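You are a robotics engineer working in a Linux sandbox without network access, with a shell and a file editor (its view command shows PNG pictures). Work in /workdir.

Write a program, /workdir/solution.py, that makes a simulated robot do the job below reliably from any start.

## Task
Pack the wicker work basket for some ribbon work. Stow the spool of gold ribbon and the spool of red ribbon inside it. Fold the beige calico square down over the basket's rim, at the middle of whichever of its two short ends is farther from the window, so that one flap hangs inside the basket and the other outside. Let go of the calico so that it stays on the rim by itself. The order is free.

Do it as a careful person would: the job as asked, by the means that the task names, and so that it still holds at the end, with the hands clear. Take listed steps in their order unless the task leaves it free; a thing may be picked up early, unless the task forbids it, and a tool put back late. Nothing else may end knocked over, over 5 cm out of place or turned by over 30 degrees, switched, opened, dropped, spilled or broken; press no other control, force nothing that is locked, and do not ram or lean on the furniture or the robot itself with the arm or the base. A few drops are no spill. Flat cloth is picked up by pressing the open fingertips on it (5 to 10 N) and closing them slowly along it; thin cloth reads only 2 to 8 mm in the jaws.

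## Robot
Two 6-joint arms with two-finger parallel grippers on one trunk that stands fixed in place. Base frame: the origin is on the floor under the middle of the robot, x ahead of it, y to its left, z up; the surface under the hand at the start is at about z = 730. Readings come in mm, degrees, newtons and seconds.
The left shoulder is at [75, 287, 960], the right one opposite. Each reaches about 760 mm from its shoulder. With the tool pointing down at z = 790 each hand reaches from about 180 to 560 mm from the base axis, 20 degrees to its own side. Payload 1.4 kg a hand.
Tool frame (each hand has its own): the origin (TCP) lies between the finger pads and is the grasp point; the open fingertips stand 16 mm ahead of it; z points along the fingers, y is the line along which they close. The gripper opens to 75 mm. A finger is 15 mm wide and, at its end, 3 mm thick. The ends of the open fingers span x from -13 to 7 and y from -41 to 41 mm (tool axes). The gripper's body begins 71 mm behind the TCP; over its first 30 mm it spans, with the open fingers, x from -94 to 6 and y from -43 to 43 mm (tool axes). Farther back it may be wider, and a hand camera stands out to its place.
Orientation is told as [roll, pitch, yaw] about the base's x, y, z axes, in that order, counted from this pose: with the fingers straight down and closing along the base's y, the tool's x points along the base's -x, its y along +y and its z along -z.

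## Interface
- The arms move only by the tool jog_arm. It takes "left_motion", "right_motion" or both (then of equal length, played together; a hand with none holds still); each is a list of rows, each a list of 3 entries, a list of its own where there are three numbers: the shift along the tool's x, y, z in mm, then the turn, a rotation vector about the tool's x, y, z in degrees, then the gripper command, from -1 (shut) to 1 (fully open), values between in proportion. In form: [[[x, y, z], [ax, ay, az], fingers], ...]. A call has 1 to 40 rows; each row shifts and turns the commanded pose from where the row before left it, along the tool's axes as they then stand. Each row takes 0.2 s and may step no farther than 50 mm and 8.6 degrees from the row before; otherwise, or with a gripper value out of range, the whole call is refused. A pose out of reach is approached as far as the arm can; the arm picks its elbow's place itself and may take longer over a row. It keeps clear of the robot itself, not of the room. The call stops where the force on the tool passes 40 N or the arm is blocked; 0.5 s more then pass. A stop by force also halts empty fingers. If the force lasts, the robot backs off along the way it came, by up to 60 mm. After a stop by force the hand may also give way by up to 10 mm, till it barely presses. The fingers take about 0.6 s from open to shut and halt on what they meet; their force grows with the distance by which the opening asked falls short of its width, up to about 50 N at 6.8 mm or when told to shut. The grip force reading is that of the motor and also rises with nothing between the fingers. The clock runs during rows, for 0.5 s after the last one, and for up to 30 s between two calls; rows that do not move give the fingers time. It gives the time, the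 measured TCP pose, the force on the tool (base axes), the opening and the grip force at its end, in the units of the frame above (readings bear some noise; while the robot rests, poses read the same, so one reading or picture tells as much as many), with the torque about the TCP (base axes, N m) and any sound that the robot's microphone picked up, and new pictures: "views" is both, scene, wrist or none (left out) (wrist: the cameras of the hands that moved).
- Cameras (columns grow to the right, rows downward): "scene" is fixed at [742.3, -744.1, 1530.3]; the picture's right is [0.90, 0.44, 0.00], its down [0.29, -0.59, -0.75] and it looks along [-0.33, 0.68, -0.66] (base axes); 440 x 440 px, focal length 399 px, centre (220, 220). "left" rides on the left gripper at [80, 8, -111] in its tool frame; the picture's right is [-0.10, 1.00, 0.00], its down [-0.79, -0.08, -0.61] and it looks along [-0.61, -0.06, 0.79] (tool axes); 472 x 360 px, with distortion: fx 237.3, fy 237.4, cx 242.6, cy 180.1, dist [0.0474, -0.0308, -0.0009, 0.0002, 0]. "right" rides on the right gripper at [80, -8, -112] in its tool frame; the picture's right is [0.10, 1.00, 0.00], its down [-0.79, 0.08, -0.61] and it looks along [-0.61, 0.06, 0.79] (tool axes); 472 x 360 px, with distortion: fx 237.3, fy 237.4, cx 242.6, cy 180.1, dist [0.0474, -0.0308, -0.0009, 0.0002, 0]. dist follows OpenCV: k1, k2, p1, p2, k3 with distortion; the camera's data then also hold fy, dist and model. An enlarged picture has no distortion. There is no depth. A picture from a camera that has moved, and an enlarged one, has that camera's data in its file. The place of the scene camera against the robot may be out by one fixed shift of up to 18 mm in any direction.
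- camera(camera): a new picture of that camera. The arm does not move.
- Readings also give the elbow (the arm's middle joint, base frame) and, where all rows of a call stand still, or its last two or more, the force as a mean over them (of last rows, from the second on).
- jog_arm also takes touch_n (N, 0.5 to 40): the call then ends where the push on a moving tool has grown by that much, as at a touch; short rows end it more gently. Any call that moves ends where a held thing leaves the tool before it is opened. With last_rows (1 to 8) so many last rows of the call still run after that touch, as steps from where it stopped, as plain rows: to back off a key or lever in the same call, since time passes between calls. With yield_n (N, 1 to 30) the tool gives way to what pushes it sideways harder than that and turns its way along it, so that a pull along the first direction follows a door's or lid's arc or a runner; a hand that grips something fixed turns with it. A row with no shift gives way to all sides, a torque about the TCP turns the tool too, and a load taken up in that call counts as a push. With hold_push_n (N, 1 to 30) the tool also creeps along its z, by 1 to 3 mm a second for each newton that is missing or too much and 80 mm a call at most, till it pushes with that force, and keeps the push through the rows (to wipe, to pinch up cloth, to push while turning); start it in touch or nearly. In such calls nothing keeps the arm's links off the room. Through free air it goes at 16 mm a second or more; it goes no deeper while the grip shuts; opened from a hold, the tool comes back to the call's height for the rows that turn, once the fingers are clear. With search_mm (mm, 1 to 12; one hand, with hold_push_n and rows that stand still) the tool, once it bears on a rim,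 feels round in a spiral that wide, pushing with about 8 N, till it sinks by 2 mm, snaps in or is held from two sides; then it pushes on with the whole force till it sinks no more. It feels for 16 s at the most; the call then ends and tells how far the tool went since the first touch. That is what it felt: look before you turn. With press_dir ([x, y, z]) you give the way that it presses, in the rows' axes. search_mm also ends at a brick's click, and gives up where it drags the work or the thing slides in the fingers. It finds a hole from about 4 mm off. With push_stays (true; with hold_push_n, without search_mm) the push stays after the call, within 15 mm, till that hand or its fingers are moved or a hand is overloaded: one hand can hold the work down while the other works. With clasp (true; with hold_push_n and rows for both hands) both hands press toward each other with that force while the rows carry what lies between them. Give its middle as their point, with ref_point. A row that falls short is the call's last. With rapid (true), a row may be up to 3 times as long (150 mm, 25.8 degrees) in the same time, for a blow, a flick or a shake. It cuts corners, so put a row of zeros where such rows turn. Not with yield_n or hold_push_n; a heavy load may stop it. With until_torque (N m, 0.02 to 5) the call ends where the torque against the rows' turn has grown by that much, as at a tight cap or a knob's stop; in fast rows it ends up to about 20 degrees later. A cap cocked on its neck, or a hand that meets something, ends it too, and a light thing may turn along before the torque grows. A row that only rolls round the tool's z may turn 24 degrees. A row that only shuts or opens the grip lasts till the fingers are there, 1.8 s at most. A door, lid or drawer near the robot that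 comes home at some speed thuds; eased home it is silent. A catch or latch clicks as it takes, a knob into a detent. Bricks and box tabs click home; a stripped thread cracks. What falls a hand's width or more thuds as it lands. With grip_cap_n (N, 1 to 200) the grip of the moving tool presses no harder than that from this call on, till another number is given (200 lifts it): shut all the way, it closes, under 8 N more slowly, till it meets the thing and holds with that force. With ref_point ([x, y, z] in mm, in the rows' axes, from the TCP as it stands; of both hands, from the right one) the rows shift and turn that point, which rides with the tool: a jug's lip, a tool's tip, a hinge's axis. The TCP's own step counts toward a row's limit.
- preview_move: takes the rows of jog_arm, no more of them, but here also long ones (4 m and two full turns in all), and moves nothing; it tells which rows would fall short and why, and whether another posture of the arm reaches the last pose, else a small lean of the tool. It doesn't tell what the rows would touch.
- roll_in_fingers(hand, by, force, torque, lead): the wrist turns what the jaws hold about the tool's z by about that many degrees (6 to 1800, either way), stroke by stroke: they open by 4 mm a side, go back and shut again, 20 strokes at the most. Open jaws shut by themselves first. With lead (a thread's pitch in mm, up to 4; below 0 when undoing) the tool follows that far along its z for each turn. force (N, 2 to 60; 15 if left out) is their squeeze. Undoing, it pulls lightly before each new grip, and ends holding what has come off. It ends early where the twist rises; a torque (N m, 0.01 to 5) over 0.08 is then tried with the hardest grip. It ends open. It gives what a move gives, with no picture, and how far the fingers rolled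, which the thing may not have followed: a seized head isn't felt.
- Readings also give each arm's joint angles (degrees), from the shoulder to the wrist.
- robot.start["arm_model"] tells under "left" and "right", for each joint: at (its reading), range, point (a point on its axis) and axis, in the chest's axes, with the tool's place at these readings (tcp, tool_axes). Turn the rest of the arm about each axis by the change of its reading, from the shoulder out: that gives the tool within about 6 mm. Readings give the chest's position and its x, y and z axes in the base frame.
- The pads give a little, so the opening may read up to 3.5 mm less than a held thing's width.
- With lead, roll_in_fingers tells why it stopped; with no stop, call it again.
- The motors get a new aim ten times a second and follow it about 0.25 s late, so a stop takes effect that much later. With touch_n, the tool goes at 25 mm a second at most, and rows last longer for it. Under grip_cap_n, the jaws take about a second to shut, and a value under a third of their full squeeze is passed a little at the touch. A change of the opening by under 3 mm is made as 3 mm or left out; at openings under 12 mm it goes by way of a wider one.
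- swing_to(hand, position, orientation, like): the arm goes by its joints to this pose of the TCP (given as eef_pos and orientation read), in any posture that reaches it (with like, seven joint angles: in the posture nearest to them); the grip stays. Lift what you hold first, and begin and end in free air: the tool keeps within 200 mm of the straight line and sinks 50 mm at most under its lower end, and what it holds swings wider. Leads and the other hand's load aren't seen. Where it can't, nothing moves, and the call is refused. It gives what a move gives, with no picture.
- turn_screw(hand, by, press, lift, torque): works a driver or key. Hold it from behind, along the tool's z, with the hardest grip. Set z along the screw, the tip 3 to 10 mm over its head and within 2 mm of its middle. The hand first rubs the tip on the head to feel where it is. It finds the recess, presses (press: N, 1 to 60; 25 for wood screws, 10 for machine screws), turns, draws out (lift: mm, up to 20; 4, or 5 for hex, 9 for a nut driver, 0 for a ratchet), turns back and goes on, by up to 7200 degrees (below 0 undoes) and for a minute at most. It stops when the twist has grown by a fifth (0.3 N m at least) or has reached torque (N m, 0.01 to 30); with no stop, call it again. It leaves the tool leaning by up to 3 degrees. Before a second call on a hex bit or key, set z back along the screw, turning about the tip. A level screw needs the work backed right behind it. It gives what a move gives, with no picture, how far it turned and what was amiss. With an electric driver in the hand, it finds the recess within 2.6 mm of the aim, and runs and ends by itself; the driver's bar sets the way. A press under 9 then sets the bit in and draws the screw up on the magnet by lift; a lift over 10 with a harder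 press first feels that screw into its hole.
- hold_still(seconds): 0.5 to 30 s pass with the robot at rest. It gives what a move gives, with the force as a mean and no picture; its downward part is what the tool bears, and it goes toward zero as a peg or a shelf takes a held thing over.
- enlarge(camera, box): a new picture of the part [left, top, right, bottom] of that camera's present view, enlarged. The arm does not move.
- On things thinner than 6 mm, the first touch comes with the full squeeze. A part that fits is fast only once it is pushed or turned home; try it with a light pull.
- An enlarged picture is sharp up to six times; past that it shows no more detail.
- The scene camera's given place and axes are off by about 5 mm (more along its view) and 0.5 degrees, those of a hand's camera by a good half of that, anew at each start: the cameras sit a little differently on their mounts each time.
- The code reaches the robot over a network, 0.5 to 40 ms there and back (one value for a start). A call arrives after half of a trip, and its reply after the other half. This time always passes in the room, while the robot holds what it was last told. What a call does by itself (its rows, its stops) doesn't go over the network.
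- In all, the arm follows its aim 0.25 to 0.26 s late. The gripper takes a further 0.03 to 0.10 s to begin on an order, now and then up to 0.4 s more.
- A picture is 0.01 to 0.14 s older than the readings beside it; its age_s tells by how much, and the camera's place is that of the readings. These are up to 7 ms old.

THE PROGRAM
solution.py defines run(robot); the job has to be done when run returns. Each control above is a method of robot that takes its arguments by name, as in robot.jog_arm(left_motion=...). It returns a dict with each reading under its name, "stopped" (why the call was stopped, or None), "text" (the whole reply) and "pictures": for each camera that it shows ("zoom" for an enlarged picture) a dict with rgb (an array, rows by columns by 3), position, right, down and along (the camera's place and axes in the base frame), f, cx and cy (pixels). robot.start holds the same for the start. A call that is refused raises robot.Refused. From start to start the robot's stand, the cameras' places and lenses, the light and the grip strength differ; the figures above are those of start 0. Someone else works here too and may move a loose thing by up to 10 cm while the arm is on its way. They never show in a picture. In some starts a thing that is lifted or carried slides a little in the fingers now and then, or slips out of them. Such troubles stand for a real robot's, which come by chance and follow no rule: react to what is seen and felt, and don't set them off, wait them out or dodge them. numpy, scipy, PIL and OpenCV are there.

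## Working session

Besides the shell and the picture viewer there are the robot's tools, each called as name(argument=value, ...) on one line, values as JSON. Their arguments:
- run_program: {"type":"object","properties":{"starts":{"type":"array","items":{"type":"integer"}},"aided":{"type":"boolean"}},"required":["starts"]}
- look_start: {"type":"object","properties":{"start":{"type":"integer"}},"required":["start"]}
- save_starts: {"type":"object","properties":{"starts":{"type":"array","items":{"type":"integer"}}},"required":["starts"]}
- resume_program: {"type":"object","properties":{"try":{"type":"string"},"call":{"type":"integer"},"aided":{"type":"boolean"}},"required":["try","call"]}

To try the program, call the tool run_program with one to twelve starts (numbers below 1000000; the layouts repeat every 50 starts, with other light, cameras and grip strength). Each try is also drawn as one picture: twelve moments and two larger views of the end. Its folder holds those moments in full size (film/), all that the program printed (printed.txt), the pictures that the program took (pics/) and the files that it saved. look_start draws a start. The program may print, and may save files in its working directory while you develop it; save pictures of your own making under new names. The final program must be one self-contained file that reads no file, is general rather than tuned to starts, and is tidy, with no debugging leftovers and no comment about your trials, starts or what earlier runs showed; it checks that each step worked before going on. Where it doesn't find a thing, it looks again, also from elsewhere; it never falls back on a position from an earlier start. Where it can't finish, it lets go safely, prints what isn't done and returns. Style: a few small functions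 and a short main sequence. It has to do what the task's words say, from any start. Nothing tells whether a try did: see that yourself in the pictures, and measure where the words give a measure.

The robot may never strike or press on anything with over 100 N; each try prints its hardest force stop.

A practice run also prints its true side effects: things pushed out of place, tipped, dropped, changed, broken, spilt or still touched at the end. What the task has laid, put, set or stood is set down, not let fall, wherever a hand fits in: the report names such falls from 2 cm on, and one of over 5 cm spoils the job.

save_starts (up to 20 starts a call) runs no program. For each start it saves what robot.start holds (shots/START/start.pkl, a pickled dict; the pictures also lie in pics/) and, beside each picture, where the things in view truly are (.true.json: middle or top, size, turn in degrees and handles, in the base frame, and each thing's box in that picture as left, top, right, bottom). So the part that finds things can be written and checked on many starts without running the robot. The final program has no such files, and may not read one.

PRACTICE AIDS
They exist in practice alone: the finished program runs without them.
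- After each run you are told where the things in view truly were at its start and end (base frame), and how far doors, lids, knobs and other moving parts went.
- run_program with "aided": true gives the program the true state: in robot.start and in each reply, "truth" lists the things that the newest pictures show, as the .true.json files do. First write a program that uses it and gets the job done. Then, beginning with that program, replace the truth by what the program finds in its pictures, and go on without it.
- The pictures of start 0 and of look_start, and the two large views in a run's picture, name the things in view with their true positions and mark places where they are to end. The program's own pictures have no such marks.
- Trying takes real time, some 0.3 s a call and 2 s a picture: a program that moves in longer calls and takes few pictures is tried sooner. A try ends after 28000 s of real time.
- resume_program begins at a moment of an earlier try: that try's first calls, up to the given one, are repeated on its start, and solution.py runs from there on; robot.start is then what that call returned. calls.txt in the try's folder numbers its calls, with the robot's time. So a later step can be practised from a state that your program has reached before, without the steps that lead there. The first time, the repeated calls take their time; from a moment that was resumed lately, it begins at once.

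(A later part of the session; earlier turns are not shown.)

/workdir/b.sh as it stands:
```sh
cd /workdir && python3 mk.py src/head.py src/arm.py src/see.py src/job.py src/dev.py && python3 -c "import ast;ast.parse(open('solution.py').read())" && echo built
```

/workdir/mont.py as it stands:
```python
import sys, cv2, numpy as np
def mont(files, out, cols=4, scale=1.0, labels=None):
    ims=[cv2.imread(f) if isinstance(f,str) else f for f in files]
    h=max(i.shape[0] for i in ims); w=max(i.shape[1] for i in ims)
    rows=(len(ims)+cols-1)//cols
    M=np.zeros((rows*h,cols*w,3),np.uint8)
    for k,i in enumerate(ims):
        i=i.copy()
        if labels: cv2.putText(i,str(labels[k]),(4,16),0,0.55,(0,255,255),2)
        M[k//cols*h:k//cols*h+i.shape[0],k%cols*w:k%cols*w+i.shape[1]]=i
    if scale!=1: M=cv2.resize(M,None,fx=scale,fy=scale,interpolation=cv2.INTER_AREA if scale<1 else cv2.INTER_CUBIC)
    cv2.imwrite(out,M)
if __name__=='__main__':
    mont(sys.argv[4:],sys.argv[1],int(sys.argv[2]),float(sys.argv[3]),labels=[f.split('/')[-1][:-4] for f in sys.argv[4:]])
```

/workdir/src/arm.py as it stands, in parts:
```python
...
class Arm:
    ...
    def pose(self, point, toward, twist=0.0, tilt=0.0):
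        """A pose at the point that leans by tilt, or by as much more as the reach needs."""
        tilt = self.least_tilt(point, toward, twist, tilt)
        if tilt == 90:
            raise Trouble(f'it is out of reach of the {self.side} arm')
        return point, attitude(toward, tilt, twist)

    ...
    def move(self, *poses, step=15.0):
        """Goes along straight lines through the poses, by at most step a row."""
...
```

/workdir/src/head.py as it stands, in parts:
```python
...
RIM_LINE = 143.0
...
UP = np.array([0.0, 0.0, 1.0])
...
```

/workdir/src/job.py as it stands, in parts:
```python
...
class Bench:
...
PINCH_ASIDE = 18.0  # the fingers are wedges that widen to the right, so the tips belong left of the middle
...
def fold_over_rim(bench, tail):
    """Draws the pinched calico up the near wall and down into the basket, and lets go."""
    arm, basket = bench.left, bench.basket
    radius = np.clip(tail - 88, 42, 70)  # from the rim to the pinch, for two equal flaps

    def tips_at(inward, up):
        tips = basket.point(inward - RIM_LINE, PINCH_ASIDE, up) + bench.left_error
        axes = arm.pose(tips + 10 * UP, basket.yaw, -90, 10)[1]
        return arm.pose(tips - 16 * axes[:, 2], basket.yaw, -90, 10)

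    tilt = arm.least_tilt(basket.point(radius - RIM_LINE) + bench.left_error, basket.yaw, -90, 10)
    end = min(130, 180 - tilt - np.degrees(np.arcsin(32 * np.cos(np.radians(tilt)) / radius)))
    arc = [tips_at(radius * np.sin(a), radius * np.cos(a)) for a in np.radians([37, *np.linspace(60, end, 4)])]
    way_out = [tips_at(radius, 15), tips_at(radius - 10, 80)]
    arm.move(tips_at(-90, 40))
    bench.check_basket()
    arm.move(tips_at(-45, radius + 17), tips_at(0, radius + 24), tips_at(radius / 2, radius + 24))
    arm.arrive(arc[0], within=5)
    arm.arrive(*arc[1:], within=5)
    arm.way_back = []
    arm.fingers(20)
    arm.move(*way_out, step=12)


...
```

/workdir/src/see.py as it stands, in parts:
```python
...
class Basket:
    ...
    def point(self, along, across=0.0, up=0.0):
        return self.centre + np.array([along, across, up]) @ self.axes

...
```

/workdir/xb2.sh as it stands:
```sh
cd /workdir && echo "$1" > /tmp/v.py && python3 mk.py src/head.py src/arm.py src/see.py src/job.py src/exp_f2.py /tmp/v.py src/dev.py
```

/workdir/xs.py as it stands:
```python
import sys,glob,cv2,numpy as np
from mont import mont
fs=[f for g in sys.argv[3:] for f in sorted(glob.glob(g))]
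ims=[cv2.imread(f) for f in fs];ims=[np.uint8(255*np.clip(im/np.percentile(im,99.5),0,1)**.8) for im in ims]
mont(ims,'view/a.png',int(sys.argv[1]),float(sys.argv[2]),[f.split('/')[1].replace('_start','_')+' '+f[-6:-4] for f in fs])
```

run_program(starts=[2,26,30], aided=true)

```text
start 2: the program ran to its end; ended at 67 s after 59 calls; force stops 0; side effects: none; picture: runs/027_start2/film.png
truly, at the start (base frame, mm): ribbon spool middle [556.0, -193.0, 765.0], turned 32.0 degrees; work basket middle [655.0, 60.0, 775.0], turned 0.0 degrees; ribbon spool middle [590.0, -85.0, 765.0], turned -90.0 degrees; calico square middle [360.0, 101.0, 731.0], its own corners [[254.0, 201.0, 731.0], [256.0, 7.0, 732.0], [453.0, 8.0, 733.0], [451.0, 201.0, 732.0]], 100% lying open; woven pouch middle [343.0, -447.0, 747.0]; dotted lining middle [315.0, -578.0, 733.0], its own corners [[217.0, -512.0, 733.0], [318.0, -690.0, 734.0], [403.0, -621.0, 736.0], [323.0, -489.0, 746.0]], 100% lying open; gold strap end middle [320.0, -338.0, 732.0]; gold strap middle [434.0, -352.0, 760.0]; woven pouch middle [415.0, -326.0, 748.0]; flowered ribbon end middle [501.0, -518.0, 734.0]; flowered ribbon middle [564.0, -533.0, 734.0]; leather tag middle [555.0, 244.0, 731.0], turned -82.0 degrees; gold ribbon middle [477.0, -208.0, 731.0]; crochet hook middle [510.0, -166.0, 732.0], turned -90.0 degrees
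truly, at the end (base frame, mm): ribbon spool middle [556.0, -193.0, 765.0], turned 32.0 degrees; work basket middle [655.0, 60.0, 775.0], turned 0.0 degrees; ribbon spool middle [590.0, -85.0, 765.0], turned -90.0 degrees; calico square middle [524.0, 65.0, 786.0], its own corners [[514.0, 110.0, 745.0], [505.0, 7.0, 731.0], [528.0, 1.0, 739.0], [554.0, 128.0, 738.0]], 30% lying open; dotted lining middle [315.0, -578.0, 733.0], its own corners [[217.0, -512.0, 733.0], [318.0, -690.0, 734.0], [403.0, -621.0, 736.0], [323.0, -489.0, 746.0]], 100% lying open; woven pouch middle [343.0, -447.0, 747.0]; pressing board middle [375.0, 490.0, 741.0], turned -90.0 degrees; sponge middle [-110.0, 690.0, 816.0]; gold strap end middle [320.0, -338.0, 732.0]; gold strap middle [434.0, -352.0, 760.0]; iron heat dial middle [400.0, 840.0, 817.0], turned to 0.0 degrees (shut 0.0, open 270.0); flowered ribbon end middle [501.0, -518.0, 734.0]; woven pouch middle [415.0, -326.0, 748.0]; iron middle [385.0, 840.0, 814.0], turned 0.0 degrees; heatproof iron rest middle [385.0, 840.0, 734.0], turned -90.0 degrees
truly, parts that move: iron heat dial turns from 0 (shut) to 270 (open) degrees: 0 at the start, 0 to 0 on the way, 0 at the end

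start 26: the program ran to its end; ended at 70 s after 59 calls; force stops 0; side effects: none; picture: runs/027_start26/film.png
truly, at the start (base frame, mm): ribbon spool middle [556.0, -193.0, 765.0], turned 32.0 degrees; work basket middle [655.0, 60.0, 775.0], turned 0.0 degrees; ribbon spool middle [590.0, -85.0, 765.0], turned -90.0 degrees; calico square middle [360.0, 101.0, 731.0], its own corners [[254.0, 201.0, 731.0], [256.0, 7.0, 732.0], [453.0, 8.0, 733.0], [451.0, 201.0, 732.0]], 100% lying open; woven pouch middle [343.0, -447.0, 747.0]; dotted lining middle [315.0, -578.0, 733.0], its own corners [[217.0, -512.0, 733.0], [318.0, -690.0, 734.0], [403.0, -621.0, 736.0], [323.0, -489.0, 746.0]], 100% lying open; gold strap end middle [320.0, -338.0, 732.0]; gold strap middle [434.0, -352.0, 760.0]; woven pouch middle [415.0, -326.0, 748.0]; flowered ribbon end middle [501.0, -518.0, 734.0]; leather tag middle [555.0, 244.0, 731.0], turned -82.0 degrees; flowered ribbon middle [564.0, -533.0, 734.0]; leather tag middle [607.0, 240.0, 731.0], turned -91.0 degrees; gold ribbon middle [477.0, -208.0, 731.0]; pressing board middle [375.0, 490.0, 741.0], turned -90.0 degrees
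truly, at the end (base frame, mm): ribbon spool middle [556.0, -193.0, 765.0], turned 32.0 degrees; work basket middle [655.0, 60.0, 775.0], turned 0.0 degrees; ribbon spool middle [590.0, -85.0, 765.0], turned -90.0 degrees; calico square middle [520.0, 72.0, 785.0], its own corners [[511.0, 129.0, 745.0], [470.0, 33.0, 731.0], [530.0, -15.0, 759.0], [549.0, 138.0, 738.0]], 34% lying open; dotted lining middle [315.0, -578.0, 733.0], its own corners [[217.0, -512.0, 733.0], [318.0, -690.0, 734.0], [403.0, -621.0, 736.0], [323.0, -489.0, 746.0]], 100% lying open; woven pouch middle [343.0, -447.0, 747.0]; pressing board middle [375.0, 490.0, 741.0], turned -90.0 degrees; gold strap end middle [320.0, -338.0, 732.0]; sponge middle [-110.0, 690.0, 816.0]; gold strap middle [434.0, -352.0, 760.0]; iron heat dial middle [400.0, 840.0, 817.0], turned to 0.0 degrees (shut 0.0, open 270.0); woven pouch middle [415.0, -326.0, 748.0]; flowered ribbon end middle [501.0, -518.0, 734.0]; iron middle [385.0, 840.0, 814.0], turned 0.0 degrees; heatproof iron rest middle [385.0, 840.0, 734.0], turned -90.0 degrees; spray bottle middle [-100.0, 880.0, 935.0], turned -90.0 degrees
truly, parts that move: iron heat dial turns from 0 (shut) to 270 (open) degrees: 0 at the start, 0 to 0 on the way, 0 at the end

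start 30: the program ran to its end; ended at 73 s after 63 calls; force stops 0; side effects: none; picture: runs/027_start30/film.png
truly, at the start (base frame, mm): ribbon spool middle [556.0, -143.0, 765.0], turned 32.0 degrees; work basket middle [655.0, 110.0, 775.0], turned 0.0 degrees; ribbon spool middle [590.0, -35.0, 765.0], turned -90.0 degrees; calico square middle [360.0, 151.0, 731.0], its own corners [[254.0, 251.0, 731.0], [256.0, 57.0, 732.0], [453.0, 58.0, 733.0], [451.0, 251.0, 732.0]], 100% lying open; woven pouch middle [343.0, -397.0, 747.0]; dotted lining middle [315.0, -528.0, 733.0], its own corners [[217.0, -462.0, 733.0], [318.0, -640.0, 734.0], [403.0, -571.0, 736.0], [323.0, -439.0, 746.0]], 100% lying open; gold strap end middle [320.0, -288.0, 732.0]; gold strap middle [434.0, -302.0, 760.0]; woven pouch middle [415.0, -276.0, 748.0]; flowered ribbon end middle [501.0, -467.0, 734.0]; flowered ribbon middle [564.0, -483.0, 734.0]; leather tag middle [555.0, 294.0, 731.0], turned -82.0 degrees; leather tag middle [607.0, 290.0, 731.0], turned -91.0 degrees
truly, at the end (base frame, mm): ribbon spool middle [556.0, -143.0, 765.0], turned 32.0 degrees; work basket middle [655.0, 110.0, 775.0], turned 0.0 degrees; ribbon spool middle [590.0, -35.0, 765.0], turned -90.0 degrees; calico square middle [514.0, 120.0, 780.0], its own corners [[507.0, 152.0, 731.0], [470.0, 56.0, 732.0], [523.0, 60.0, 760.0], [539.0, 147.0, 739.0]], 28% lying open; dotted lining middle [315.0, -528.0, 733.0], its own corners [[217.0, -462.0, 733.0], [318.0, -640.0, 734.0], [403.0, -571.0, 736.0], [323.0, -439.0, 746.0]], 100% lying open; pressing board middle [375.0, 540.0, 741.0], turned -90.0 degrees; woven pouch middle [343.0, -397.0, 747.0]; sponge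 middle [-110.0, 740.0, 816.0]; gold strap end middle [320.0, -288.0, 732.0]; gold strap middle [434.0, -302.0, 760.0]; iron heat dial middle [400.0, 890.0, 817.0], turned to 0.0 degrees (shut 0.0, open 270.0); woven pouch middle [415.0, -276.0, 748.0]
truly, parts that move: iron heat dial turns from 0 (shut) to 270 (open) degrees: 0 at the start, 0 to 0 on the way, 0 at the end
```

```bash
cd /workdir && python3 xs.py 6 0.7 'runs/027_*/s0*.png'
```

```text
(no output)
```

View /workdir/view/a.png

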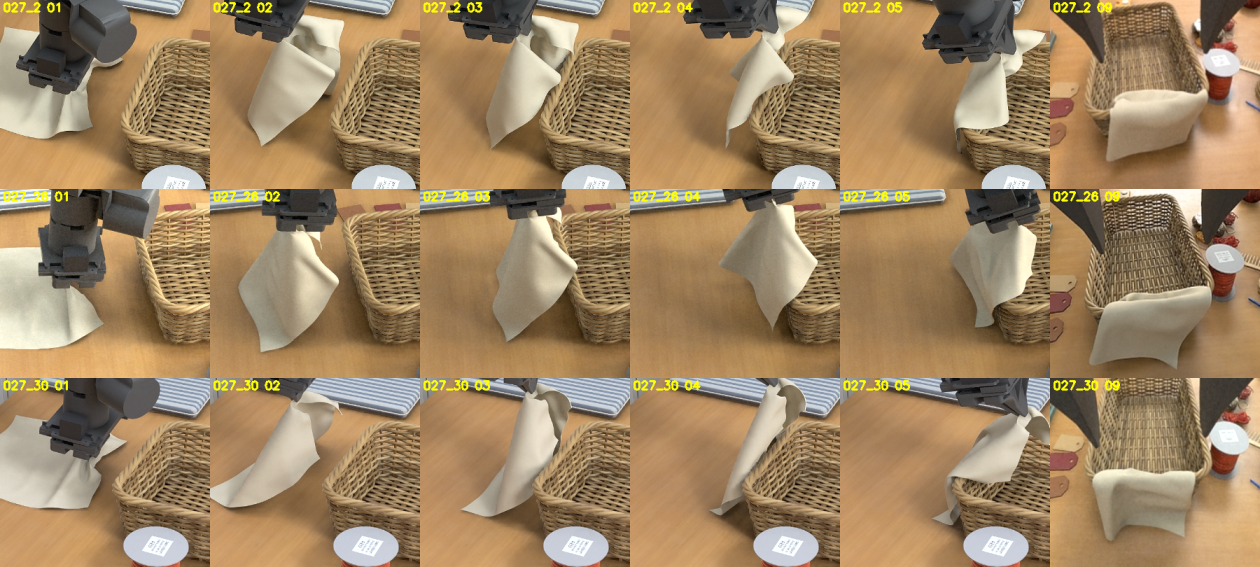

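```bash
cd /workdir; bash xb2.sh 'CARRY=carry(-6);PINCH_ASIDE=8.0'
```

```text
(no output)
```

run_program(starts=[2,26,30,24], aided=true)

```text
start 2: the program ran to its end; ended at 68 s after 60 calls; force stops 0; side effects: none; picture: runs/028_start2/film.png
truly, at the start (base frame, mm): ribbon spool middle [556.0, -193.0, 765.0], turned 32.0 degrees; work basket middle [655.0, 60.0, 775.0], turned 0.0 degrees; ribbon spool middle [590.0, -85.0, 765.0], turned -90.0 degrees; calico square middle [360.0, 101.0, 731.0], its own corners [[254.0, 201.0, 731.0], [256.0, 7.0, 732.0], [453.0, 8.0, 733.0], [451.0, 201.0, 732.0]], 100% lying open; woven pouch middle [343.0, -447.0, 747.0]; dotted lining middle [315.0, -578.0, 733.0], its own corners [[217.0, -512.0, 733.0], [318.0, -690.0, 734.0], [403.0, -621.0, 736.0], [323.0, -489.0, 746.0]], 100% lying open; gold strap end middle [320.0, -338.0, 732.0]; gold strap middle [434.0, -352.0, 760.0]; woven pouch middle [415.0, -326.0, 748.0]; flowered ribbon end middle [501.0, -518.0, 734.0]; flowered ribbon middle [564.0, -533.0, 734.0]; leather tag middle [555.0, 244.0, 731.0], turned -82.0 degrees; gold ribbon middle [477.0, -208.0, 731.0]; crochet hook middle [510.0, -166.0, 732.0], turned -90.0 degrees
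truly, at the end (base frame, mm): ribbon spool middle [556.0, -193.0, 765.0], turned 32.0 degrees; work basket middle [655.0, 60.0, 775.0], turned 0.0 degrees; ribbon spool middle [590.0, -85.0, 765.0], turned -90.0 degrees; calico square middle [515.0, 52.0, 787.0], its own corners [[480.0, 35.0, 731.0], [499.0, 27.0, 730.0], [543.0, -19.0, 755.0], [523.0, 138.0, 796.0]], 23% lying open; dotted lining middle [315.0, -578.0, 733.0], its own corners [[217.0, -512.0, 733.0], [318.0, -690.0, 734.0], [403.0, -621.0, 736.0], [323.0, -489.0, 746.0]], 100% lying open; woven pouch middle [343.0, -447.0, 747.0]; pressing board middle [375.0, 490.0, 741.0], turned -90.0 degrees; sponge middle [-110.0, 690.0, 816.0]; gold strap end middle [320.0, -338.0, 732.0]; iron heat dial middle [400.0, 840.0, 817.0], turned to 0.0 degrees (shut 0.0, open 270.0); gold strap middle [434.0, -352.0, 760.0]; flowered ribbon end middle [501.0, -518.0, 734.0]; woven pouch middle [415.0, -326.0, 748.0]; iron middle [385.0, 840.0, 814.0], turned 0.0 degrees; heatproof iron rest middle [385.0, 840.0, 734.0], turned -90.0 degrees
truly, parts that move: iron heat dial turns from 0 (shut) to 270 (open) degrees: 0 at the start, 0 to 0 on the way, 0 at the end

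start 26: the program ran to its end; ended at 76 s after 60 calls; force stops 0; side effects: none; picture: runs/028_start26/film.png
truly, at the start (base frame, mm): ribbon spool middle [556.0, -193.0, 765.0], turned 32.0 degrees; work basket middle [655.0, 60.0, 775.0], turned 0.0 degrees; ribbon spool middle [590.0, -85.0, 765.0], turned -90.0 degrees; calico square middle [360.0, 101.0, 731.0], its own corners [[254.0, 201.0, 731.0], [256.0, 7.0, 732.0], [453.0, 8.0, 733.0], [451.0, 201.0, 732.0]], 100% lying open; woven pouch middle [343.0, -447.0, 747.0]; dotted lining middle [315.0, -578.0, 733.0], its own corners [[217.0, -512.0, 733.0], [318.0, -690.0, 734.0], [403.0, -621.0, 736.0], [323.0, -489.0, 746.0]], 100% lying open; gold strap end middle [320.0, -338.0, 732.0]; gold strap middle [434.0, -352.0, 760.0]; woven pouch middle [415.0, -326.0, 748.0]; flowered ribbon end middle [501.0, -518.0, 734.0]; leather tag middle [555.0, 244.0, 731.0], turned -82.0 degrees; flowered ribbon middle [564.0, -533.0, 734.0]; leather tag middle [607.0, 240.0, 731.0], turned -91.0 degrees; gold ribbon middle [477.0, -208.0, 731.0]; pressing board middle [375.0, 490.0, 741.0], turned -90.0 degrees
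truly, at the end (base frame, mm): ribbon spool middle [556.0, -193.0, 765.0], turned 32.0 degrees; work basket middle [655.0, 60.0, 775.0], turned 0.0 degrees; ribbon spool middle [590.0, -85.0, 765.0], turned -90.0 degrees; calico square middle [522.0, 69.0, 785.0], its own corners [[510.0, 113.0, 743.0], [479.0, 25.0, 731.0], [527.0, -4.0, 753.0], [554.0, 67.0, 742.0]], 31% lying open; dotted lining middle [315.0, -578.0, 733.0], its own corners [[217.0, -512.0, 733.0], [318.0, -690.0, 734.0], [403.0, -621.0, 736.0], [323.0, -489.0, 746.0]], 100% lying open; woven pouch middle [343.0, -447.0, 747.0]; pressing board middle [375.0, 490.0, 741.0], turned -90.0 degrees; gold strap end middle [320.0, -338.0, 732.0]; sponge middle [-110.0, 690.0, 816.0]; gold strap middle [434.0, -352.0, 760.0]; iron heat dial middle [400.0, 840.0, 817.0], turned to 0.0 degrees (shut 0.0, open 270.0); woven pouch middle [415.0, -326.0, 748.0]; flowered ribbon end middle [501.0, -518.0, 734.0]; iron middle [385.0, 840.0, 814.0], turned 0.0 degrees; heatproof iron rest middle [385.0, 840.0, 734.0], turned -90.0 degrees; spray bottle middle [-100.0, 880.0, 935.0], turned -90.0 degrees
truly, parts that move: iron heat dial turns from 0 (shut) to 270 (open) degrees: 0 at the start, 0 to 0 on the way, 0 at the end

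start 30: the program ran to its end; ended at 75 s after 61 calls; force stops 0; side effects: none; picture: runs/028_start30/film.png
truly, at the start (base frame, mm): ribbon spool middle [556.0, -143.0, 765.0], turned 32.0 degrees; work basket middle [655.0, 110.0, 775.0], turned 0.0 degrees; ribbon spool middle [590.0, -35.0, 765.0], turned -90.0 degrees; calico square middle [360.0, 151.0, 731.0], its own corners [[254.0, 251.0, 731.0], [256.0, 57.0, 732.0], [453.0, 58.0, 733.0], [451.0, 251.0, 732.0]], 100% lying open; woven pouch middle [343.0, -397.0, 747.0]; dotted lining middle [315.0, -528.0, 733.0], its own corners [[217.0, -462.0, 733.0], [318.0, -640.0, 734.0], [403.0, -571.0, 736.0], [323.0, -439.0, 746.0]], 100% lying open; gold strap end middle [320.0, -288.0, 732.0]; gold strap middle [434.0, -302.0, 760.0]; woven pouch middle [415.0, -276.0, 748.0]; flowered ribbon end middle [501.0, -467.0, 734.0]; flowered ribbon middle [564.0, -483.0, 734.0]; leather tag middle [555.0, 294.0, 731.0], turned -82.0 degrees; leather tag middle [607.0, 290.0, 731.0], turned -91.0 degrees
truly, at the end (base frame, mm): ribbon spool middle [556.0, -143.0, 765.0], turned 32.0 degrees; work basket middle [655.0, 110.0, 775.0], turned 0.0 degrees; ribbon spool middle [590.0, -35.0, 765.0], turned -90.0 degrees; calico square middle [516.0, 114.0, 781.0], its own corners [[507.0, 159.0, 731.0], [488.0, 41.0, 731.0], [526.0, 54.0, 745.0], [538.0, 131.0, 742.0]], 30% lying open; dotted lining middle [315.0, -528.0, 733.0], its own corners [[217.0, -462.0, 733.0], [318.0, -640.0, 734.0], [403.0, -571.0, 736.0], [323.0, -439.0, 746.0]], 100% lying open; pressing board middle [375.0, 540.0, 741.0], turned -90.0 degrees; woven pouch middle [343.0, -397.0, 747.0]; sponge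 middle [-110.0, 740.0, 816.0]; gold strap end middle [320.0, -288.0, 732.0]; gold strap middle [434.0, -302.0, 760.0]; iron heat dial middle [400.0, 890.0, 817.0], turned to 0.0 degrees (shut 0.0, open 270.0); woven pouch middle [415.0, -276.0, 748.0]
truly, parts that move: iron heat dial turns from 0 (shut) to 270 (open) degrees: 0 at the start, 0 to 0 on the way, 0 at the end

start 24: the program ran to its end; ended at 65 s after 55 calls; force stops 0; side effects: none; picture: runs/028_start24/film.png
truly, at the start (base frame, mm): ribbon spool middle [606.0, -193.0, 765.0], turned 32.0 degrees; work basket middle [705.0, 60.0, 775.0], turned 0.0 degrees; ribbon spool middle [640.0, -85.0, 765.0], turned -90.0 degrees; calico square middle [410.0, 101.0, 731.0], its own corners [[304.0, 201.0, 731.0], [306.0, 7.0, 732.0], [503.0, 8.0, 733.0], [501.0, 201.0, 732.0]], 100% lying open; woven pouch middle [393.0, -447.0, 747.0]; dotted lining middle [365.0, -578.0, 733.0], its own corners [[267.0, -512.0, 733.0], [368.0, -690.0, 734.0], [453.0, -621.0, 736.0], [373.0, -489.0, 746.0]], 100% lying open; gold strap end middle [370.0, -338.0, 732.0]; gold strap middle [484.0, -352.0, 760.0]; woven pouch middle [465.0, -326.0, 748.0]; flowered ribbon end middle [551.0, -517.0, 734.0]
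truly, at the end (base frame, mm): ribbon spool middle [606.0, -193.0, 765.0], turned 32.0 degrees; work basket middle [705.0, 60.0, 775.0], turned 0.0 degrees; ribbon spool middle [640.0, -85.0, 765.0], turned -90.0 degrees; calico square middle [575.0, 59.0, 789.0], its own corners [[558.0, 99.0, 760.0], [548.0, 14.0, 736.0], [612.0, -21.0, 756.0], [580.0, 129.0, 747.0]], 31% lying open; dotted lining middle [365.0, -578.0, 733.0], its own corners [[267.0, -512.0, 733.0], [368.0, -690.0, 734.0], [453.0, -621.0, 736.0], [373.0, -489.0, 746.0]], 100% lying open; sponge middle [-60.0, 690.0, 816.0]; woven pouch middle [393.0, -447.0, 747.0]; pressing board middle [425.0, 490.0, 741.0], turned -90.0 degrees; gold strap end middle [370.0, -338.0, 732.0]; spray bottle middle [-50.0, 880.0, 935.0], turned -90.0 degrees; iron heat dial middle [450.0, 840.0, 817.0], turned to 0.0 degrees (shut 0.0, open 270.0); gold strap middle [484.0, -352.0, 760.0]; woven pouch middle [465.0, -326.0, 748.0]; iron middle [435.0, 840.0, 814.0], turned 0.0 degrees; flowered ribbon end middle [551.0, -517.0, 734.0]
truly, parts that move: iron heat dial turns from 0 (shut) to 270 (open) degrees: 0 at the start, 0 to 0 on the way, 0 at the end
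```

```bash
cd /workdir && python3 xs.py 8 0.52 'runs/028_*/s0[2459].png'
```

```text
(no output)
```

View /workdir/view/a.png

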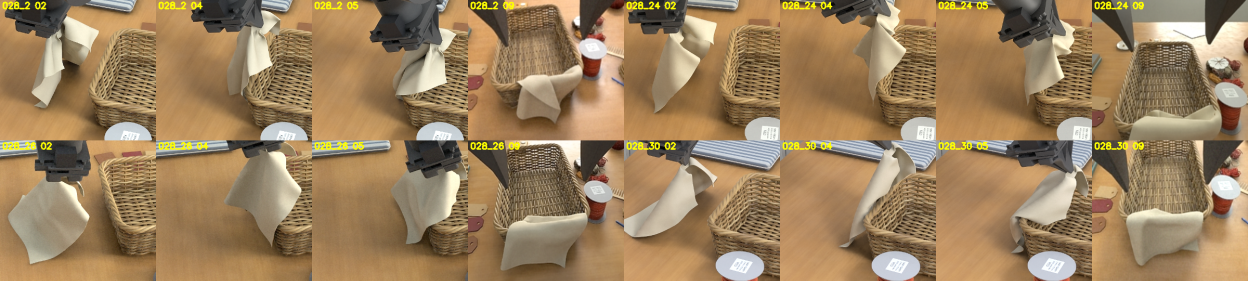

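```bash
cd /workdir && python3 - <<'E'
p='src/job.py';s=open(p).read()
def rep(a,b):
    global s
    assert s.count(a)==1,(s.count(a),a)
    s=s.replace(a,b)
rep('''    """Draws the pinched calico up the near wall and down into the basket, and lets go."""
''','''    """Draws the pinched calico up the near wall and down into the basket, and lets go.

    On the way up the fingers lean back as far as they can, so that the cloth's corners droop ahead of it.
    """
''')
rep('''    def tips_at(inward, up):
        tips = basket.point(inward - RIM_LINE, PINCH_ASIDE, up) + bench.left_error
        axes = arm.pose(tips + 10 * UP, basket.yaw, -90, 10)[1]
        return arm.pose(tips - 16 * axes[:, 2], basket.yaw, -90, 10)
''','''    def tips_at(inward, up, lean=10):
        tips = basket.point(inward - RIM_LINE, PINCH_ASIDE, up) + bench.left_error
        axes = arm.pose(tips + 10 * UP, basket.yaw, -90, lean)[1]
        return arm.pose(tips - 16 * axes[:, 2], basket.yaw, -90, lean)
''')
rep('''    arm.move(tips_at(-90, 40))
''','''    arm.move(tips_at(-90, 40, -20))
''')
rep('''    arm.move(tips_at(-45, radius + 17), tips_at(0, radius + 24), tips_at(radius / 2, radius + 24))
''','''    arm.move(*(tips_at(inward, radius + up, -20) for inward, up in ((-45, 17), (0, 24), (radius / 2, 24))))
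''')
open(p,'w').write(s)
E
bash b.sh
```

```text
built
```

run_program(starts=[29,37,38,39,40,41,42,43], aided=true)

```text
start 29: the program ran to its end; ended at 220 s after 156 calls; force stops 0; side effects: none; picture: runs/029_start29/film.png
truly, at the start (base frame, mm): ribbon spool middle [556.0, -93.0, 765.0], turned 32.0 degrees; work basket middle [655.0, 160.0, 775.0], turned 0.0 degrees; ribbon spool middle [590.0, 15.0, 765.0], turned -90.0 degrees; calico square middle [360.0, 201.0, 731.0], its own corners [[254.0, 301.0, 731.0], [256.0, 107.0, 732.0], [453.0, 108.0, 733.0], [451.0, 301.0, 732.0]], 100% lying open; woven pouch middle [343.0, -347.0, 747.0]; dotted lining middle [315.0, -478.0, 733.0], its own corners [[217.0, -412.0, 733.0], [318.0, -590.0, 734.0], [403.0, -521.0, 736.0], [323.0, -389.0, 746.0]], 100% lying open; gold strap end middle [320.0, -238.0, 732.0]; gold strap middle [434.0, -252.0, 760.0]; flowered ribbon end middle [501.0, -418.0, 734.0]; woven pouch middle [415.0, -226.0, 748.0]; leather tag middle [555.0, 344.0, 731.0], turned -82.0 degrees; flowered ribbon middle [564.0, -433.0, 734.0]; leather tag middle [607.0, 340.0, 731.0], turned -91.0 degrees; leather tag middle [649.0, 336.0, 731.0], turned -100.0 degrees; crochet hook middle [510.0, -66.0, 732.0], turned -90.0 degrees
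truly, at the end (base frame, mm): ribbon spool middle [732.0, 146.0, 774.0], turned 76.0 degrees; work basket middle [657.0, 165.0, 775.0], turned 3.0 degrees; ribbon spool middle [594.0, 192.0, 773.0], turned -61.0 degrees; calico square middle [523.0, 163.0, 780.0], its own corners [[515.0, 190.0, 752.0], [508.0, 88.0, 736.0], [576.0, 84.0, 741.0], [534.0, 188.0, 750.0]], 30% lying open; dotted lining middle [315.0, -478.0, 733.0], its own corners [[217.0, -412.0, 733.0], [318.0, -590.0, 734.0], [403.0, -521.0, 736.0], [323.0, -389.0, 746.0]], 100% lying open; pressing board middle [375.0, 590.0, 741.0], turned -90.0 degrees; woven pouch middle [343.0, -347.0, 747.0]; sponge middle [-110.0, 790.0, 816.0]; flowered ribbon end middle [501.0, -418.0, 734.0]; gold strap end middle [320.0, -238.0, 732.0]; gold strap middle [434.0, -252.0, 760.0]
done: calico on the rim
done: gold spool in the basket
done: red spool in the basket
done: basket back in its place

start 37: the program ran to its end; ended at 207 s after 150 calls; force stops 0; side effects: none; picture: runs/029_start37/film.png
truly, at the start (base frame, mm): ribbon spool middle [506.0, -93.0, 765.0], turned 32.0 degrees; work basket middle [605.0, 160.0, 775.0], turned 0.0 degrees; ribbon spool middle [540.0, 15.0, 765.0], turned -90.0 degrees; calico square middle [310.0, 201.0, 731.0], its own corners [[204.0, 301.0, 731.0], [206.0, 107.0, 732.0], [403.0, 108.0, 733.0], [401.0, 301.0, 732.0]], 100% lying open; woven pouch middle [293.0, -347.0, 747.0]; dotted lining middle [265.0, -478.0, 733.0], its own corners [[167.0, -412.0, 733.0], [268.0, -590.0, 734.0], [353.0, -521.0, 736.0], [273.0, -389.0, 746.0]], 100% lying open; gold strap middle [384.0, -252.0, 760.0]; flowered ribbon end middle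 [451.0, -417.0, 734.0]; gold strap end middle [270.0, -238.0, 732.0]; woven pouch middle [365.0, -226.0, 748.0]; leather tag middle [505.0, 344.0, 731.0], turned -82.0 degrees; flowered ribbon middle [514.0, -433.0, 734.0]; leather tag middle [557.0, 340.0, 731.0], turned -91.0 degrees; leather tag middle [599.0, 336.0, 731.0], turned -100.0 degrees; pressing board middle [325.0, 590.0, 741.0], turned -90.0 degrees; sparkly teal yarn hank middle [594.0, -275.0, 734.0]
truly, at the end (base frame, mm): ribbon spool middle [623.0, 180.0, 774.0], turned 96.0 degrees; work basket middle [602.0, 164.0, 775.0], turned 9.0 degrees; ribbon spool middle [552.0, 134.0, 773.0], turned -48.0 degrees; calico square middle [462.0, 143.0, 783.0], its own corners [[452.0, 187.0, 731.0], [433.0, 84.0, 731.0], [478.0, 110.0, 753.0], [470.0, 218.0, 746.0]], 22% lying open; dotted lining middle [265.0, -478.0, 733.0], its own corners [[167.0, -412.0, 733.0], [268.0, -590.0, 734.0], [353.0, -521.0, 736.0], [273.0, -389.0, 746.0]], 100% lying open; pressing board middle [325.0, 590.0, 741.0], turned -90.0 degrees; woven pouch middle [293.0, -347.0, 747.0]; flowered ribbon end middle [451.0, -417.0, 734.0]; gold strap end middle [271.0, -238.0, 732.0]; gold strap middle [384.0, -252.0, 760.0]; binder clip arm middle [535.0, -584.0, 741.0], turned to -0.0 degrees (shut 0.0, open 34.0); flowered ribbon middle [514.0, -433.0, 734.0]; leather tag middle [505.0, 344.0, 731.0], turned -82.0 degrees; unfinished pouch middle [507.0, -740.0, 742.0]
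truly, parts that move: eyelet press lever turns from 0 (shut) to 40 (open) degrees: -0 at the start, -0 to -0 on the way, -0 at the end; eyelet press ram slides from 0 (shut) to 22 (open) mm: -0 at the start, -0 to -0 on the way, -0 at the end; binder clip arm turns from 0 (shut) to 34 (open) degrees: -0 at the start, -0 to -0 on the way, -0 at the end
done: calico on the rim
done: gold spool in the basket
done: red spool in the basket
done: basket back in its place

start 38: the program ran to its end; ended at 218 s after 152 calls; force stops 0; side effects: none; picture: runs/029_start38/film.png
truly, at the start (base frame, mm): ribbon spool middle [606.0, -143.0, 765.0], turned 32.0 degrees; work basket middle [705.0, 110.0, 775.0], turned 0.0 degrees; ribbon spool middle [640.0, -35.0, 765.0], turned -90.0 degrees; calico square middle [410.0, 151.0, 731.0], its own corners [[304.0, 251.0, 731.0], [306.0, 57.0, 732.0], [503.0, 58.0, 733.0], [501.0, 251.0, 732.0]], 100% lying open; woven pouch middle [393.0, -397.0, 747.0]; dotted lining middle [365.0, -528.0, 733.0], its own corners [[267.0, -462.0, 733.0], [368.0, -640.0, 734.0], [453.0, -571.0, 736.0], [373.0, -439.0, 746.0]], 100% lying open; gold strap end middle [370.0, -288.0, 732.0]; gold strap middle [484.0, -302.0, 760.0]; woven pouch middle [465.0, -276.0, 748.0]; flowered ribbon end middle [551.0, -468.0, 734.0]; flowered ribbon middle [614.0, -483.0, 734.0]; leather tag middle [605.0, 294.0, 731.0], turned -82.0 degrees
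truly, at the end (base frame, mm): ribbon spool middle [765.0, 68.0, 774.0], turned 55.0 degrees; work basket middle [704.0, 101.0, 775.0], turned -5.0 degrees; ribbon spool middle [658.0, 139.0, 773.0], turned -63.0 degrees; calico square middle [569.0, 124.0, 783.0], its own corners [[534.0, 179.0, 733.0], [523.0, 94.0, 731.0], [573.0, 39.0, 754.0], [600.0, 186.0, 738.0]], 32% lying open; dotted lining middle [365.0, -528.0, 733.0], its own corners [[267.0, -462.0, 733.0], [368.0, -640.0, 734.0], [453.0, -571.0, 736.0], [373.0, -439.0, 746.0]], 100% lying open; pressing board middle [425.0, 540.0, 741.0], turned -90.0 degrees; woven pouch middle [393.0, -397.0, 747.0]; sponge middle [-60.0, 740.0, 816.0]; gold strap end middle [370.0, -288.0, 732.0]; gold strap middle [484.0, -302.0, 760.0]
truly, parts that move: eyelet press ram slides from 0 (shut) to 22 (open) mm: -0 at the start, -0 to -0 on the way, -0 at the end
done: calico on the rim
done: gold spool in the basket
done: red spool in the basket
done: basket back in its place

start 39: the program ran to its end; ended at 210 s after 156 calls; force stops 0; side effects: none; picture: runs/029_start39/film.png
truly, at the start (base frame, mm): ribbon spool middle [556.0, -93.0, 765.0], turned 32.0 degrees; work basket middle [655.0, 160.0, 775.0], turned 0.0 degrees; ribbon spool middle [590.0, 15.0, 765.0], turned -90.0 degrees; calico square middle [360.0, 201.0, 731.0], its own corners [[254.0, 301.0, 731.0], [256.0, 107.0, 732.0], [453.0, 108.0, 733.0], [451.0, 301.0, 732.0]], 100% lying open; woven pouch middle [343.0, -347.0, 747.0]; dotted lining middle [315.0, -478.0, 733.0], its own corners [[217.0, -412.0, 733.0], [318.0, -590.0, 734.0], [403.0, -521.0, 736.0], [323.0, -389.0, 746.0]], 100% lying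 open; gold strap end middle [320.0, -238.0, 732.0]; gold strap middle [434.0, -252.0, 760.0]; flowered ribbon end middle [501.0, -418.0, 734.0]; woven pouch middle [415.0, -226.0, 748.0]; flowered ribbon middle [564.0, -433.0, 734.0]; leather tag middle [555.0, 344.0, 731.0], turned -82.0 degrees; binder clip arm middle [584.0, -584.0, 741.0], turned to -0.0 degrees (shut 0.0, open 34.0); binder clip middle [587.0, -584.0, 735.0], turned -98.0 degrees; crochet hook middle [510.0, -66.0, 732.0], turned -90.0 degrees
truly, at the end (base frame, mm): ribbon spool middle [658.0, 123.0, 774.0], turned 72.0 degrees; work basket middle [662.0, 143.0, 775.0], turned 5.0 degrees; ribbon spool middle [705.0, 175.0, 773.0], turned -59.0 degrees; calico square middle [517.0, 146.0, 785.0], its own corners [[513.0, 186.0, 731.0], [516.0, 94.0, 731.0], [527.0, 156.0, 775.0], [548.0, 213.0, 746.0]], 22% lying open; dotted lining middle [315.0, -478.0, 733.0], its own corners [[217.0, -412.0, 733.0], [318.0, -590.0, 734.0], [403.0, -521.0, 736.0], [323.0, -389.0, 746.0]], 100% lying open; pressing board middle [375.0, 590.0, 741.0], turned -90.0 degrees; woven pouch middle [343.0, -347.0, 747.0]; flowered ribbon end middle [501.0, -418.0, 734.0]; gold strap end middle [320.0, -238.0, 732.0]; sponge middle [-110.0, 790.0, 816.0]; gold strap middle [434.0, -252.0, 760.0]
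truly, parts that move: binder clip arm turns from 0 (shut) to 34 (open) degrees: -0 at the start, -0 to -0 on the way, -0 at the end
done: calico on the rim
done: gold spool in the basket
done: red spool in the basket
done: basket back in its place

start 40: the program ran to its end; ended at 214 s after 154 calls; force stops 0; side effects: none; picture: runs/029_start40/film.png
truly, at the start (base frame, mm): ribbon spool middle [556.0, -193.0, 765.0], turned 32.0 degrees; work basket middle [655.0, 60.0, 775.0], turned 0.0 degrees; ribbon spool middle [590.0, -85.0, 765.0], turned -90.0 degrees; calico square middle [360.0, 101.0, 731.0], its own corners [[254.0, 201.0, 731.0], [256.0, 7.0, 732.0], [453.0, 8.0, 733.0], [451.0, 201.0, 732.0]], 100% lying open; woven pouch middle [343.0, -447.0, 747.0]; dotted lining middle [315.0, -578.0, 733.0], its own corners [[217.0, -512.0, 733.0], [318.0, -690.0, 734.0], [403.0, -621.0, 736.0], [323.0, -489.0, 746.0]], 100% lying open; gold strap end middle [320.0, -338.0, 732.0]; gold strap middle [434.0, -352.0, 760.0]; woven pouch middle [415.0, -326.0, 748.0]; flowered ribbon end middle [501.0, -518.0, 734.0]; leather tag middle [555.0, 244.0, 731.0], turned -82.0 degrees; flowered ribbon middle [564.0, -533.0, 734.0]; leather tag middle [607.0, 240.0, 731.0], turned -91.0 degrees; gold ribbon middle [477.0, -208.0, 731.0]
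truly, at the end (base frame, mm): ribbon spool middle [723.0, 102.0, 774.0], turned 73.0 degrees; work basket middle [658.0, 61.0, 775.0], turned 0.0 degrees; ribbon spool middle [605.0, 40.0, 773.0], turned -54.0 degrees; calico square middle [530.0, 70.0, 782.0], its own corners [[474.0, 141.0, 776.0], [499.0, -3.0, 755.0], [559.0, -9.0, 740.0], [531.0, 136.0, 774.0]], 31% lying open; dotted lining middle [315.0, -578.0, 733.0], its own corners [[217.0, -512.0, 733.0], [318.0, -690.0, 734.0], [403.0, -621.0, 736.0], [323.0, -489.0, 746.0]], 100% lying open; woven pouch middle [343.0, -447.0, 747.0]; pressing board middle [375.0, 490.0, 741.0], turned -90.0 degrees; gold strap end middle [320.0, -338.0, 732.0]; gold strap middle [434.0, -352.0, 760.0]; woven pouch middle [415.0, -326.0, 747.0]; flowered ribbon end middle [501.0, -518.0, 734.0]
truly, parts that move: eyelet press lever turns from 0 (shut) to 40 (open) degrees: -0 at the start, -0 to -0 on the way, -0 at the end; iron heat dial turns from 0 (shut) to 270 (open) degrees: 0 at the start, 0 to 0 on the way, 0 at the end
done: calico on the rim
done: gold spool in the basket
done: red spool in the basket
done: basket back in its place

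start 41: the program ran to its end; ended at 210 s after 152 calls; force stops 0; side effects: none; picture: runs/029_start41/film.png
truly, at the start (base frame, mm): ribbon spool middle [506.0, -93.0, 765.0], turned 32.0 degrees; work basket middle [605.0, 160.0, 775.0], turned 0.0 degrees; ribbon spool middle [540.0, 15.0, 765.0], turned -90.0 degrees; calico square middle [310.0, 201.0, 731.0], its own corners [[204.0, 301.0, 731.0], [206.0, 107.0, 732.0], [403.0, 108.0, 733.0], [401.0, 301.0, 732.0]], 100% lying open; woven pouch middle [293.0, -347.0, 747.0]; dotted lining middle [265.0, -478.0, 733.0], its own corners [[167.0, -412.0, 733.0], [268.0, -590.0, 734.0], [353.0, -521.0, 736.0], [273.0, -389.0, 746.0]], 100% lying open; gold strap middle [384.0, -252.0, 760.0]; flowered ribbon end middle [451.0, -417.0, 734.0]; gold strap end middle [270.0, -238.0, 732.0]; woven pouch middle [365.0, -226.0, 748.0]; flowered ribbon middle [514.0, -433.0, 734.0]; binder clip arm middle [535.0, -584.0, 741.0], turned to -0.0 degrees (shut 0.0, open 34.0); leather tag middle [505.0, 344.0, 731.0], turned -82.0 degrees; sparkly teal yarn hank middle [594.0, -275.0, 734.0]; yarn strand middle [623.0, -304.0, 747.0]; gold ribbon middle [427.0, -108.0, 731.0]
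truly, at the end (base frame, mm): ribbon spool middle [663.0, 154.0, 774.0], turned 90.0 degrees; work basket middle [600.0, 177.0, 775.0], turned 7.0 degrees; ribbon spool middle [536.0, 147.0, 773.0], turned -55.0 degrees; calico square middle [457.0, 162.0, 781.0], its own corners [[432.0, 260.0, 731.0], [421.0, 80.0, 732.0], [469.0, 152.0, 775.0], [487.0, 240.0, 738.0]], 23% lying open; dotted lining middle [265.0, -478.0, 733.0], its own corners [[167.0, -412.0, 733.0], [268.0, -590.0, 734.0], [353.0, -521.0, 736.0], [273.0, -389.0, 746.0]], 100% lying open; pressing board middle [325.0, 590.0, 741.0], turned -90.0 degrees; woven pouch middle [293.0, -347.0, 747.0]; flowered ribbon end middle [451.0, -417.0, 734.0]; gold strap end middle [271.0, -238.0, 732.0]; gold strap middle [384.0, -252.0, 760.0]; binder clip arm middle [535.0, -584.0, 741.0], turned to -0.0 degrees (shut 0.0, open 34.0); flowered ribbon middle [514.0, -433.0, 734.0]; woven pouch middle [365.0, -226.0, 747.0]; unfinished pouch middle [507.0, -740.0, 742.0]
truly, parts that move: binder clip arm turns from 0 (shut) to 34 (open) degrees: -0 at the start, -0 to -0 on the way, -0 at the end; eyelet press lever turns from 0 (shut) to 40 (open) degrees: -0 at the start, -0 to -0 on the way, -0 at the end
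done: calico on the rim
done: gold spool in the basket
done: red spool in the basket
done: basket back in its place

start 42: the program ran to its end; ended at 222 s after 153 calls; force stops 0; side effects: none; picture: runs/029_start42/film.png
truly, at the start (base frame, mm): ribbon spool middle [606.0, -143.0, 765.0], turned 32.0 degrees; work basket middle [705.0, 110.0, 775.0], turned 0.0 degrees; ribbon spool middle [640.0, -35.0, 765.0], turned -90.0 degrees; calico square middle [410.0, 151.0, 731.0], its own corners [[304.0, 251.0, 731.0], [306.0, 57.0, 732.0], [503.0, 58.0, 733.0], [501.0, 251.0, 732.0]], 100% lying open; woven pouch middle [393.0, -397.0, 747.0]; dotted lining middle [365.0, -528.0, 733.0], its own corners [[267.0, -462.0, 733.0], [368.0, -640.0, 734.0], [453.0, -571.0, 736.0], [373.0, -439.0, 746.0]], 100% lying open; gold strap end middle [370.0, -288.0, 732.0]; gold strap middle [484.0, -302.0, 760.0]; woven pouch middle [465.0, -276.0, 748.0]; flowered ribbon end middle [551.0, -468.0, 734.0]; leather tag middle [605.0, 294.0, 731.0], turned -82.0 degrees; flowered ribbon middle [614.0, -483.0, 734.0]
truly, at the end (base frame, mm): ribbon spool middle [762.0, 109.0, 774.0], turned 76.0 degrees; work basket middle [694.0, 125.0, 775.0], turned 3.0 degrees; ribbon spool middle [622.0, 158.0, 773.0], turned -47.0 degrees; calico square middle [556.0, 120.0, 780.0], its own corners [[547.0, 223.0, 735.0], [541.0, 46.0, 731.0], [594.0, 38.0, 752.0], [607.0, 198.0, 739.0]], 32% lying open; dotted lining middle [365.0, -528.0, 733.0], its own corners [[267.0, -462.0, 733.0], [368.0, -640.0, 734.0], [453.0, -571.0, 736.0], [373.0, -439.0, 746.0]], 100% lying open; pressing board middle [425.0, 540.0, 741.0], turned -90.0 degrees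; woven pouch middle [393.0, -397.0, 747.0]; gold strap end middle [370.0, -288.0, 732.0]
done: calico on the rim
done: gold spool in the basket
done: red spool in the basket
done: basket back in its place

start 43: the program ran to its end; ended at 202 s after 150 calls; force stops 0; side effects: none; picture: runs/029_start43/film.png
truly, at the start (base frame, mm): ribbon spool middle [556.0, -93.0, 765.0], turned 32.0 degrees; work basket middle [655.0, 160.0, 775.0], turned 0.0 degrees; ribbon spool middle [590.0, 15.0, 765.0], turned -90.0 degrees; calico square middle [360.0, 201.0, 731.0], its own corners [[254.0, 301.0, 731.0], [256.0, 107.0, 732.0], [453.0, 108.0, 733.0], [451.0, 301.0, 732.0]], 100% lying open; woven pouch middle [343.0, -347.0, 747.0]; dotted lining middle [315.0, -478.0, 733.0], its own corners [[217.0, -412.0, 733.0], [318.0, -590.0, 734.0], [403.0, -521.0, 736.0], [323.0, -389.0, 746.0]], 100% lying open; gold strap end middle [320.0, -238.0, 732.0]; gold strap middle [434.0, -252.0, 760.0]; flowered ribbon end middle [501.0, -417.0, 734.0]; woven pouch middle [415.0, -226.0, 748.0]; leather tag middle [555.0, 344.0, 731.0], turned -82.0 degrees; flowered ribbon middle [564.0, -433.0, 734.0]; leather tag middle [607.0, 340.0, 731.0], turned -91.0 degrees; pressing board middle [375.0, 590.0, 741.0], turned -90.0 degrees; leather tag middle [649.0, 336.0, 731.0], turned -100.0 degrees
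truly, at the end (base frame, mm): ribbon spool middle [680.0, 175.0, 774.0], turned 64.0 degrees; work basket middle [653.0, 161.0, 775.0], turned -4.0 degrees; ribbon spool middle [597.0, 129.0, 773.0], turned -74.0 degrees; calico square middle [511.0, 187.0, 785.0], its own corners [[519.0, 226.0, 731.0], [455.0, 134.0, 731.0], [522.0, 178.0, 772.0], [533.0, 241.0, 755.0]], 27% lying open; dotted lining middle [315.0, -478.0, 733.0], its own corners [[217.0, -412.0, 733.0], [318.0, -590.0, 734.0], [403.0, -521.0, 736.0], [323.0, -389.0, 746.0]], 100% lying open; pressing board middle [375.0, 590.0, 741.0], turned -90.0 degrees; woven pouch middle [343.0, -347.0, 747.0]; flowered ribbon end middle [501.0, -417.0, 734.0]; gold strap end middle [321.0, -238.0, 732.0]; gold strap middle [434.0, -252.0, 760.0]
truly, parts that move: eyelet press ram slides from 0 (shut) to 22 (open) mm: -0 at the start, -0 to -0 on the way, -0 at the end; eyelet press lever turns from 0 (shut) to 40 (open) degrees: -0 at the start, -0 to -0 on the way, -0 at the end
done: calico on the rim
done: gold spool in the basket
done: red spool in the basket
done: basket back in its place
```

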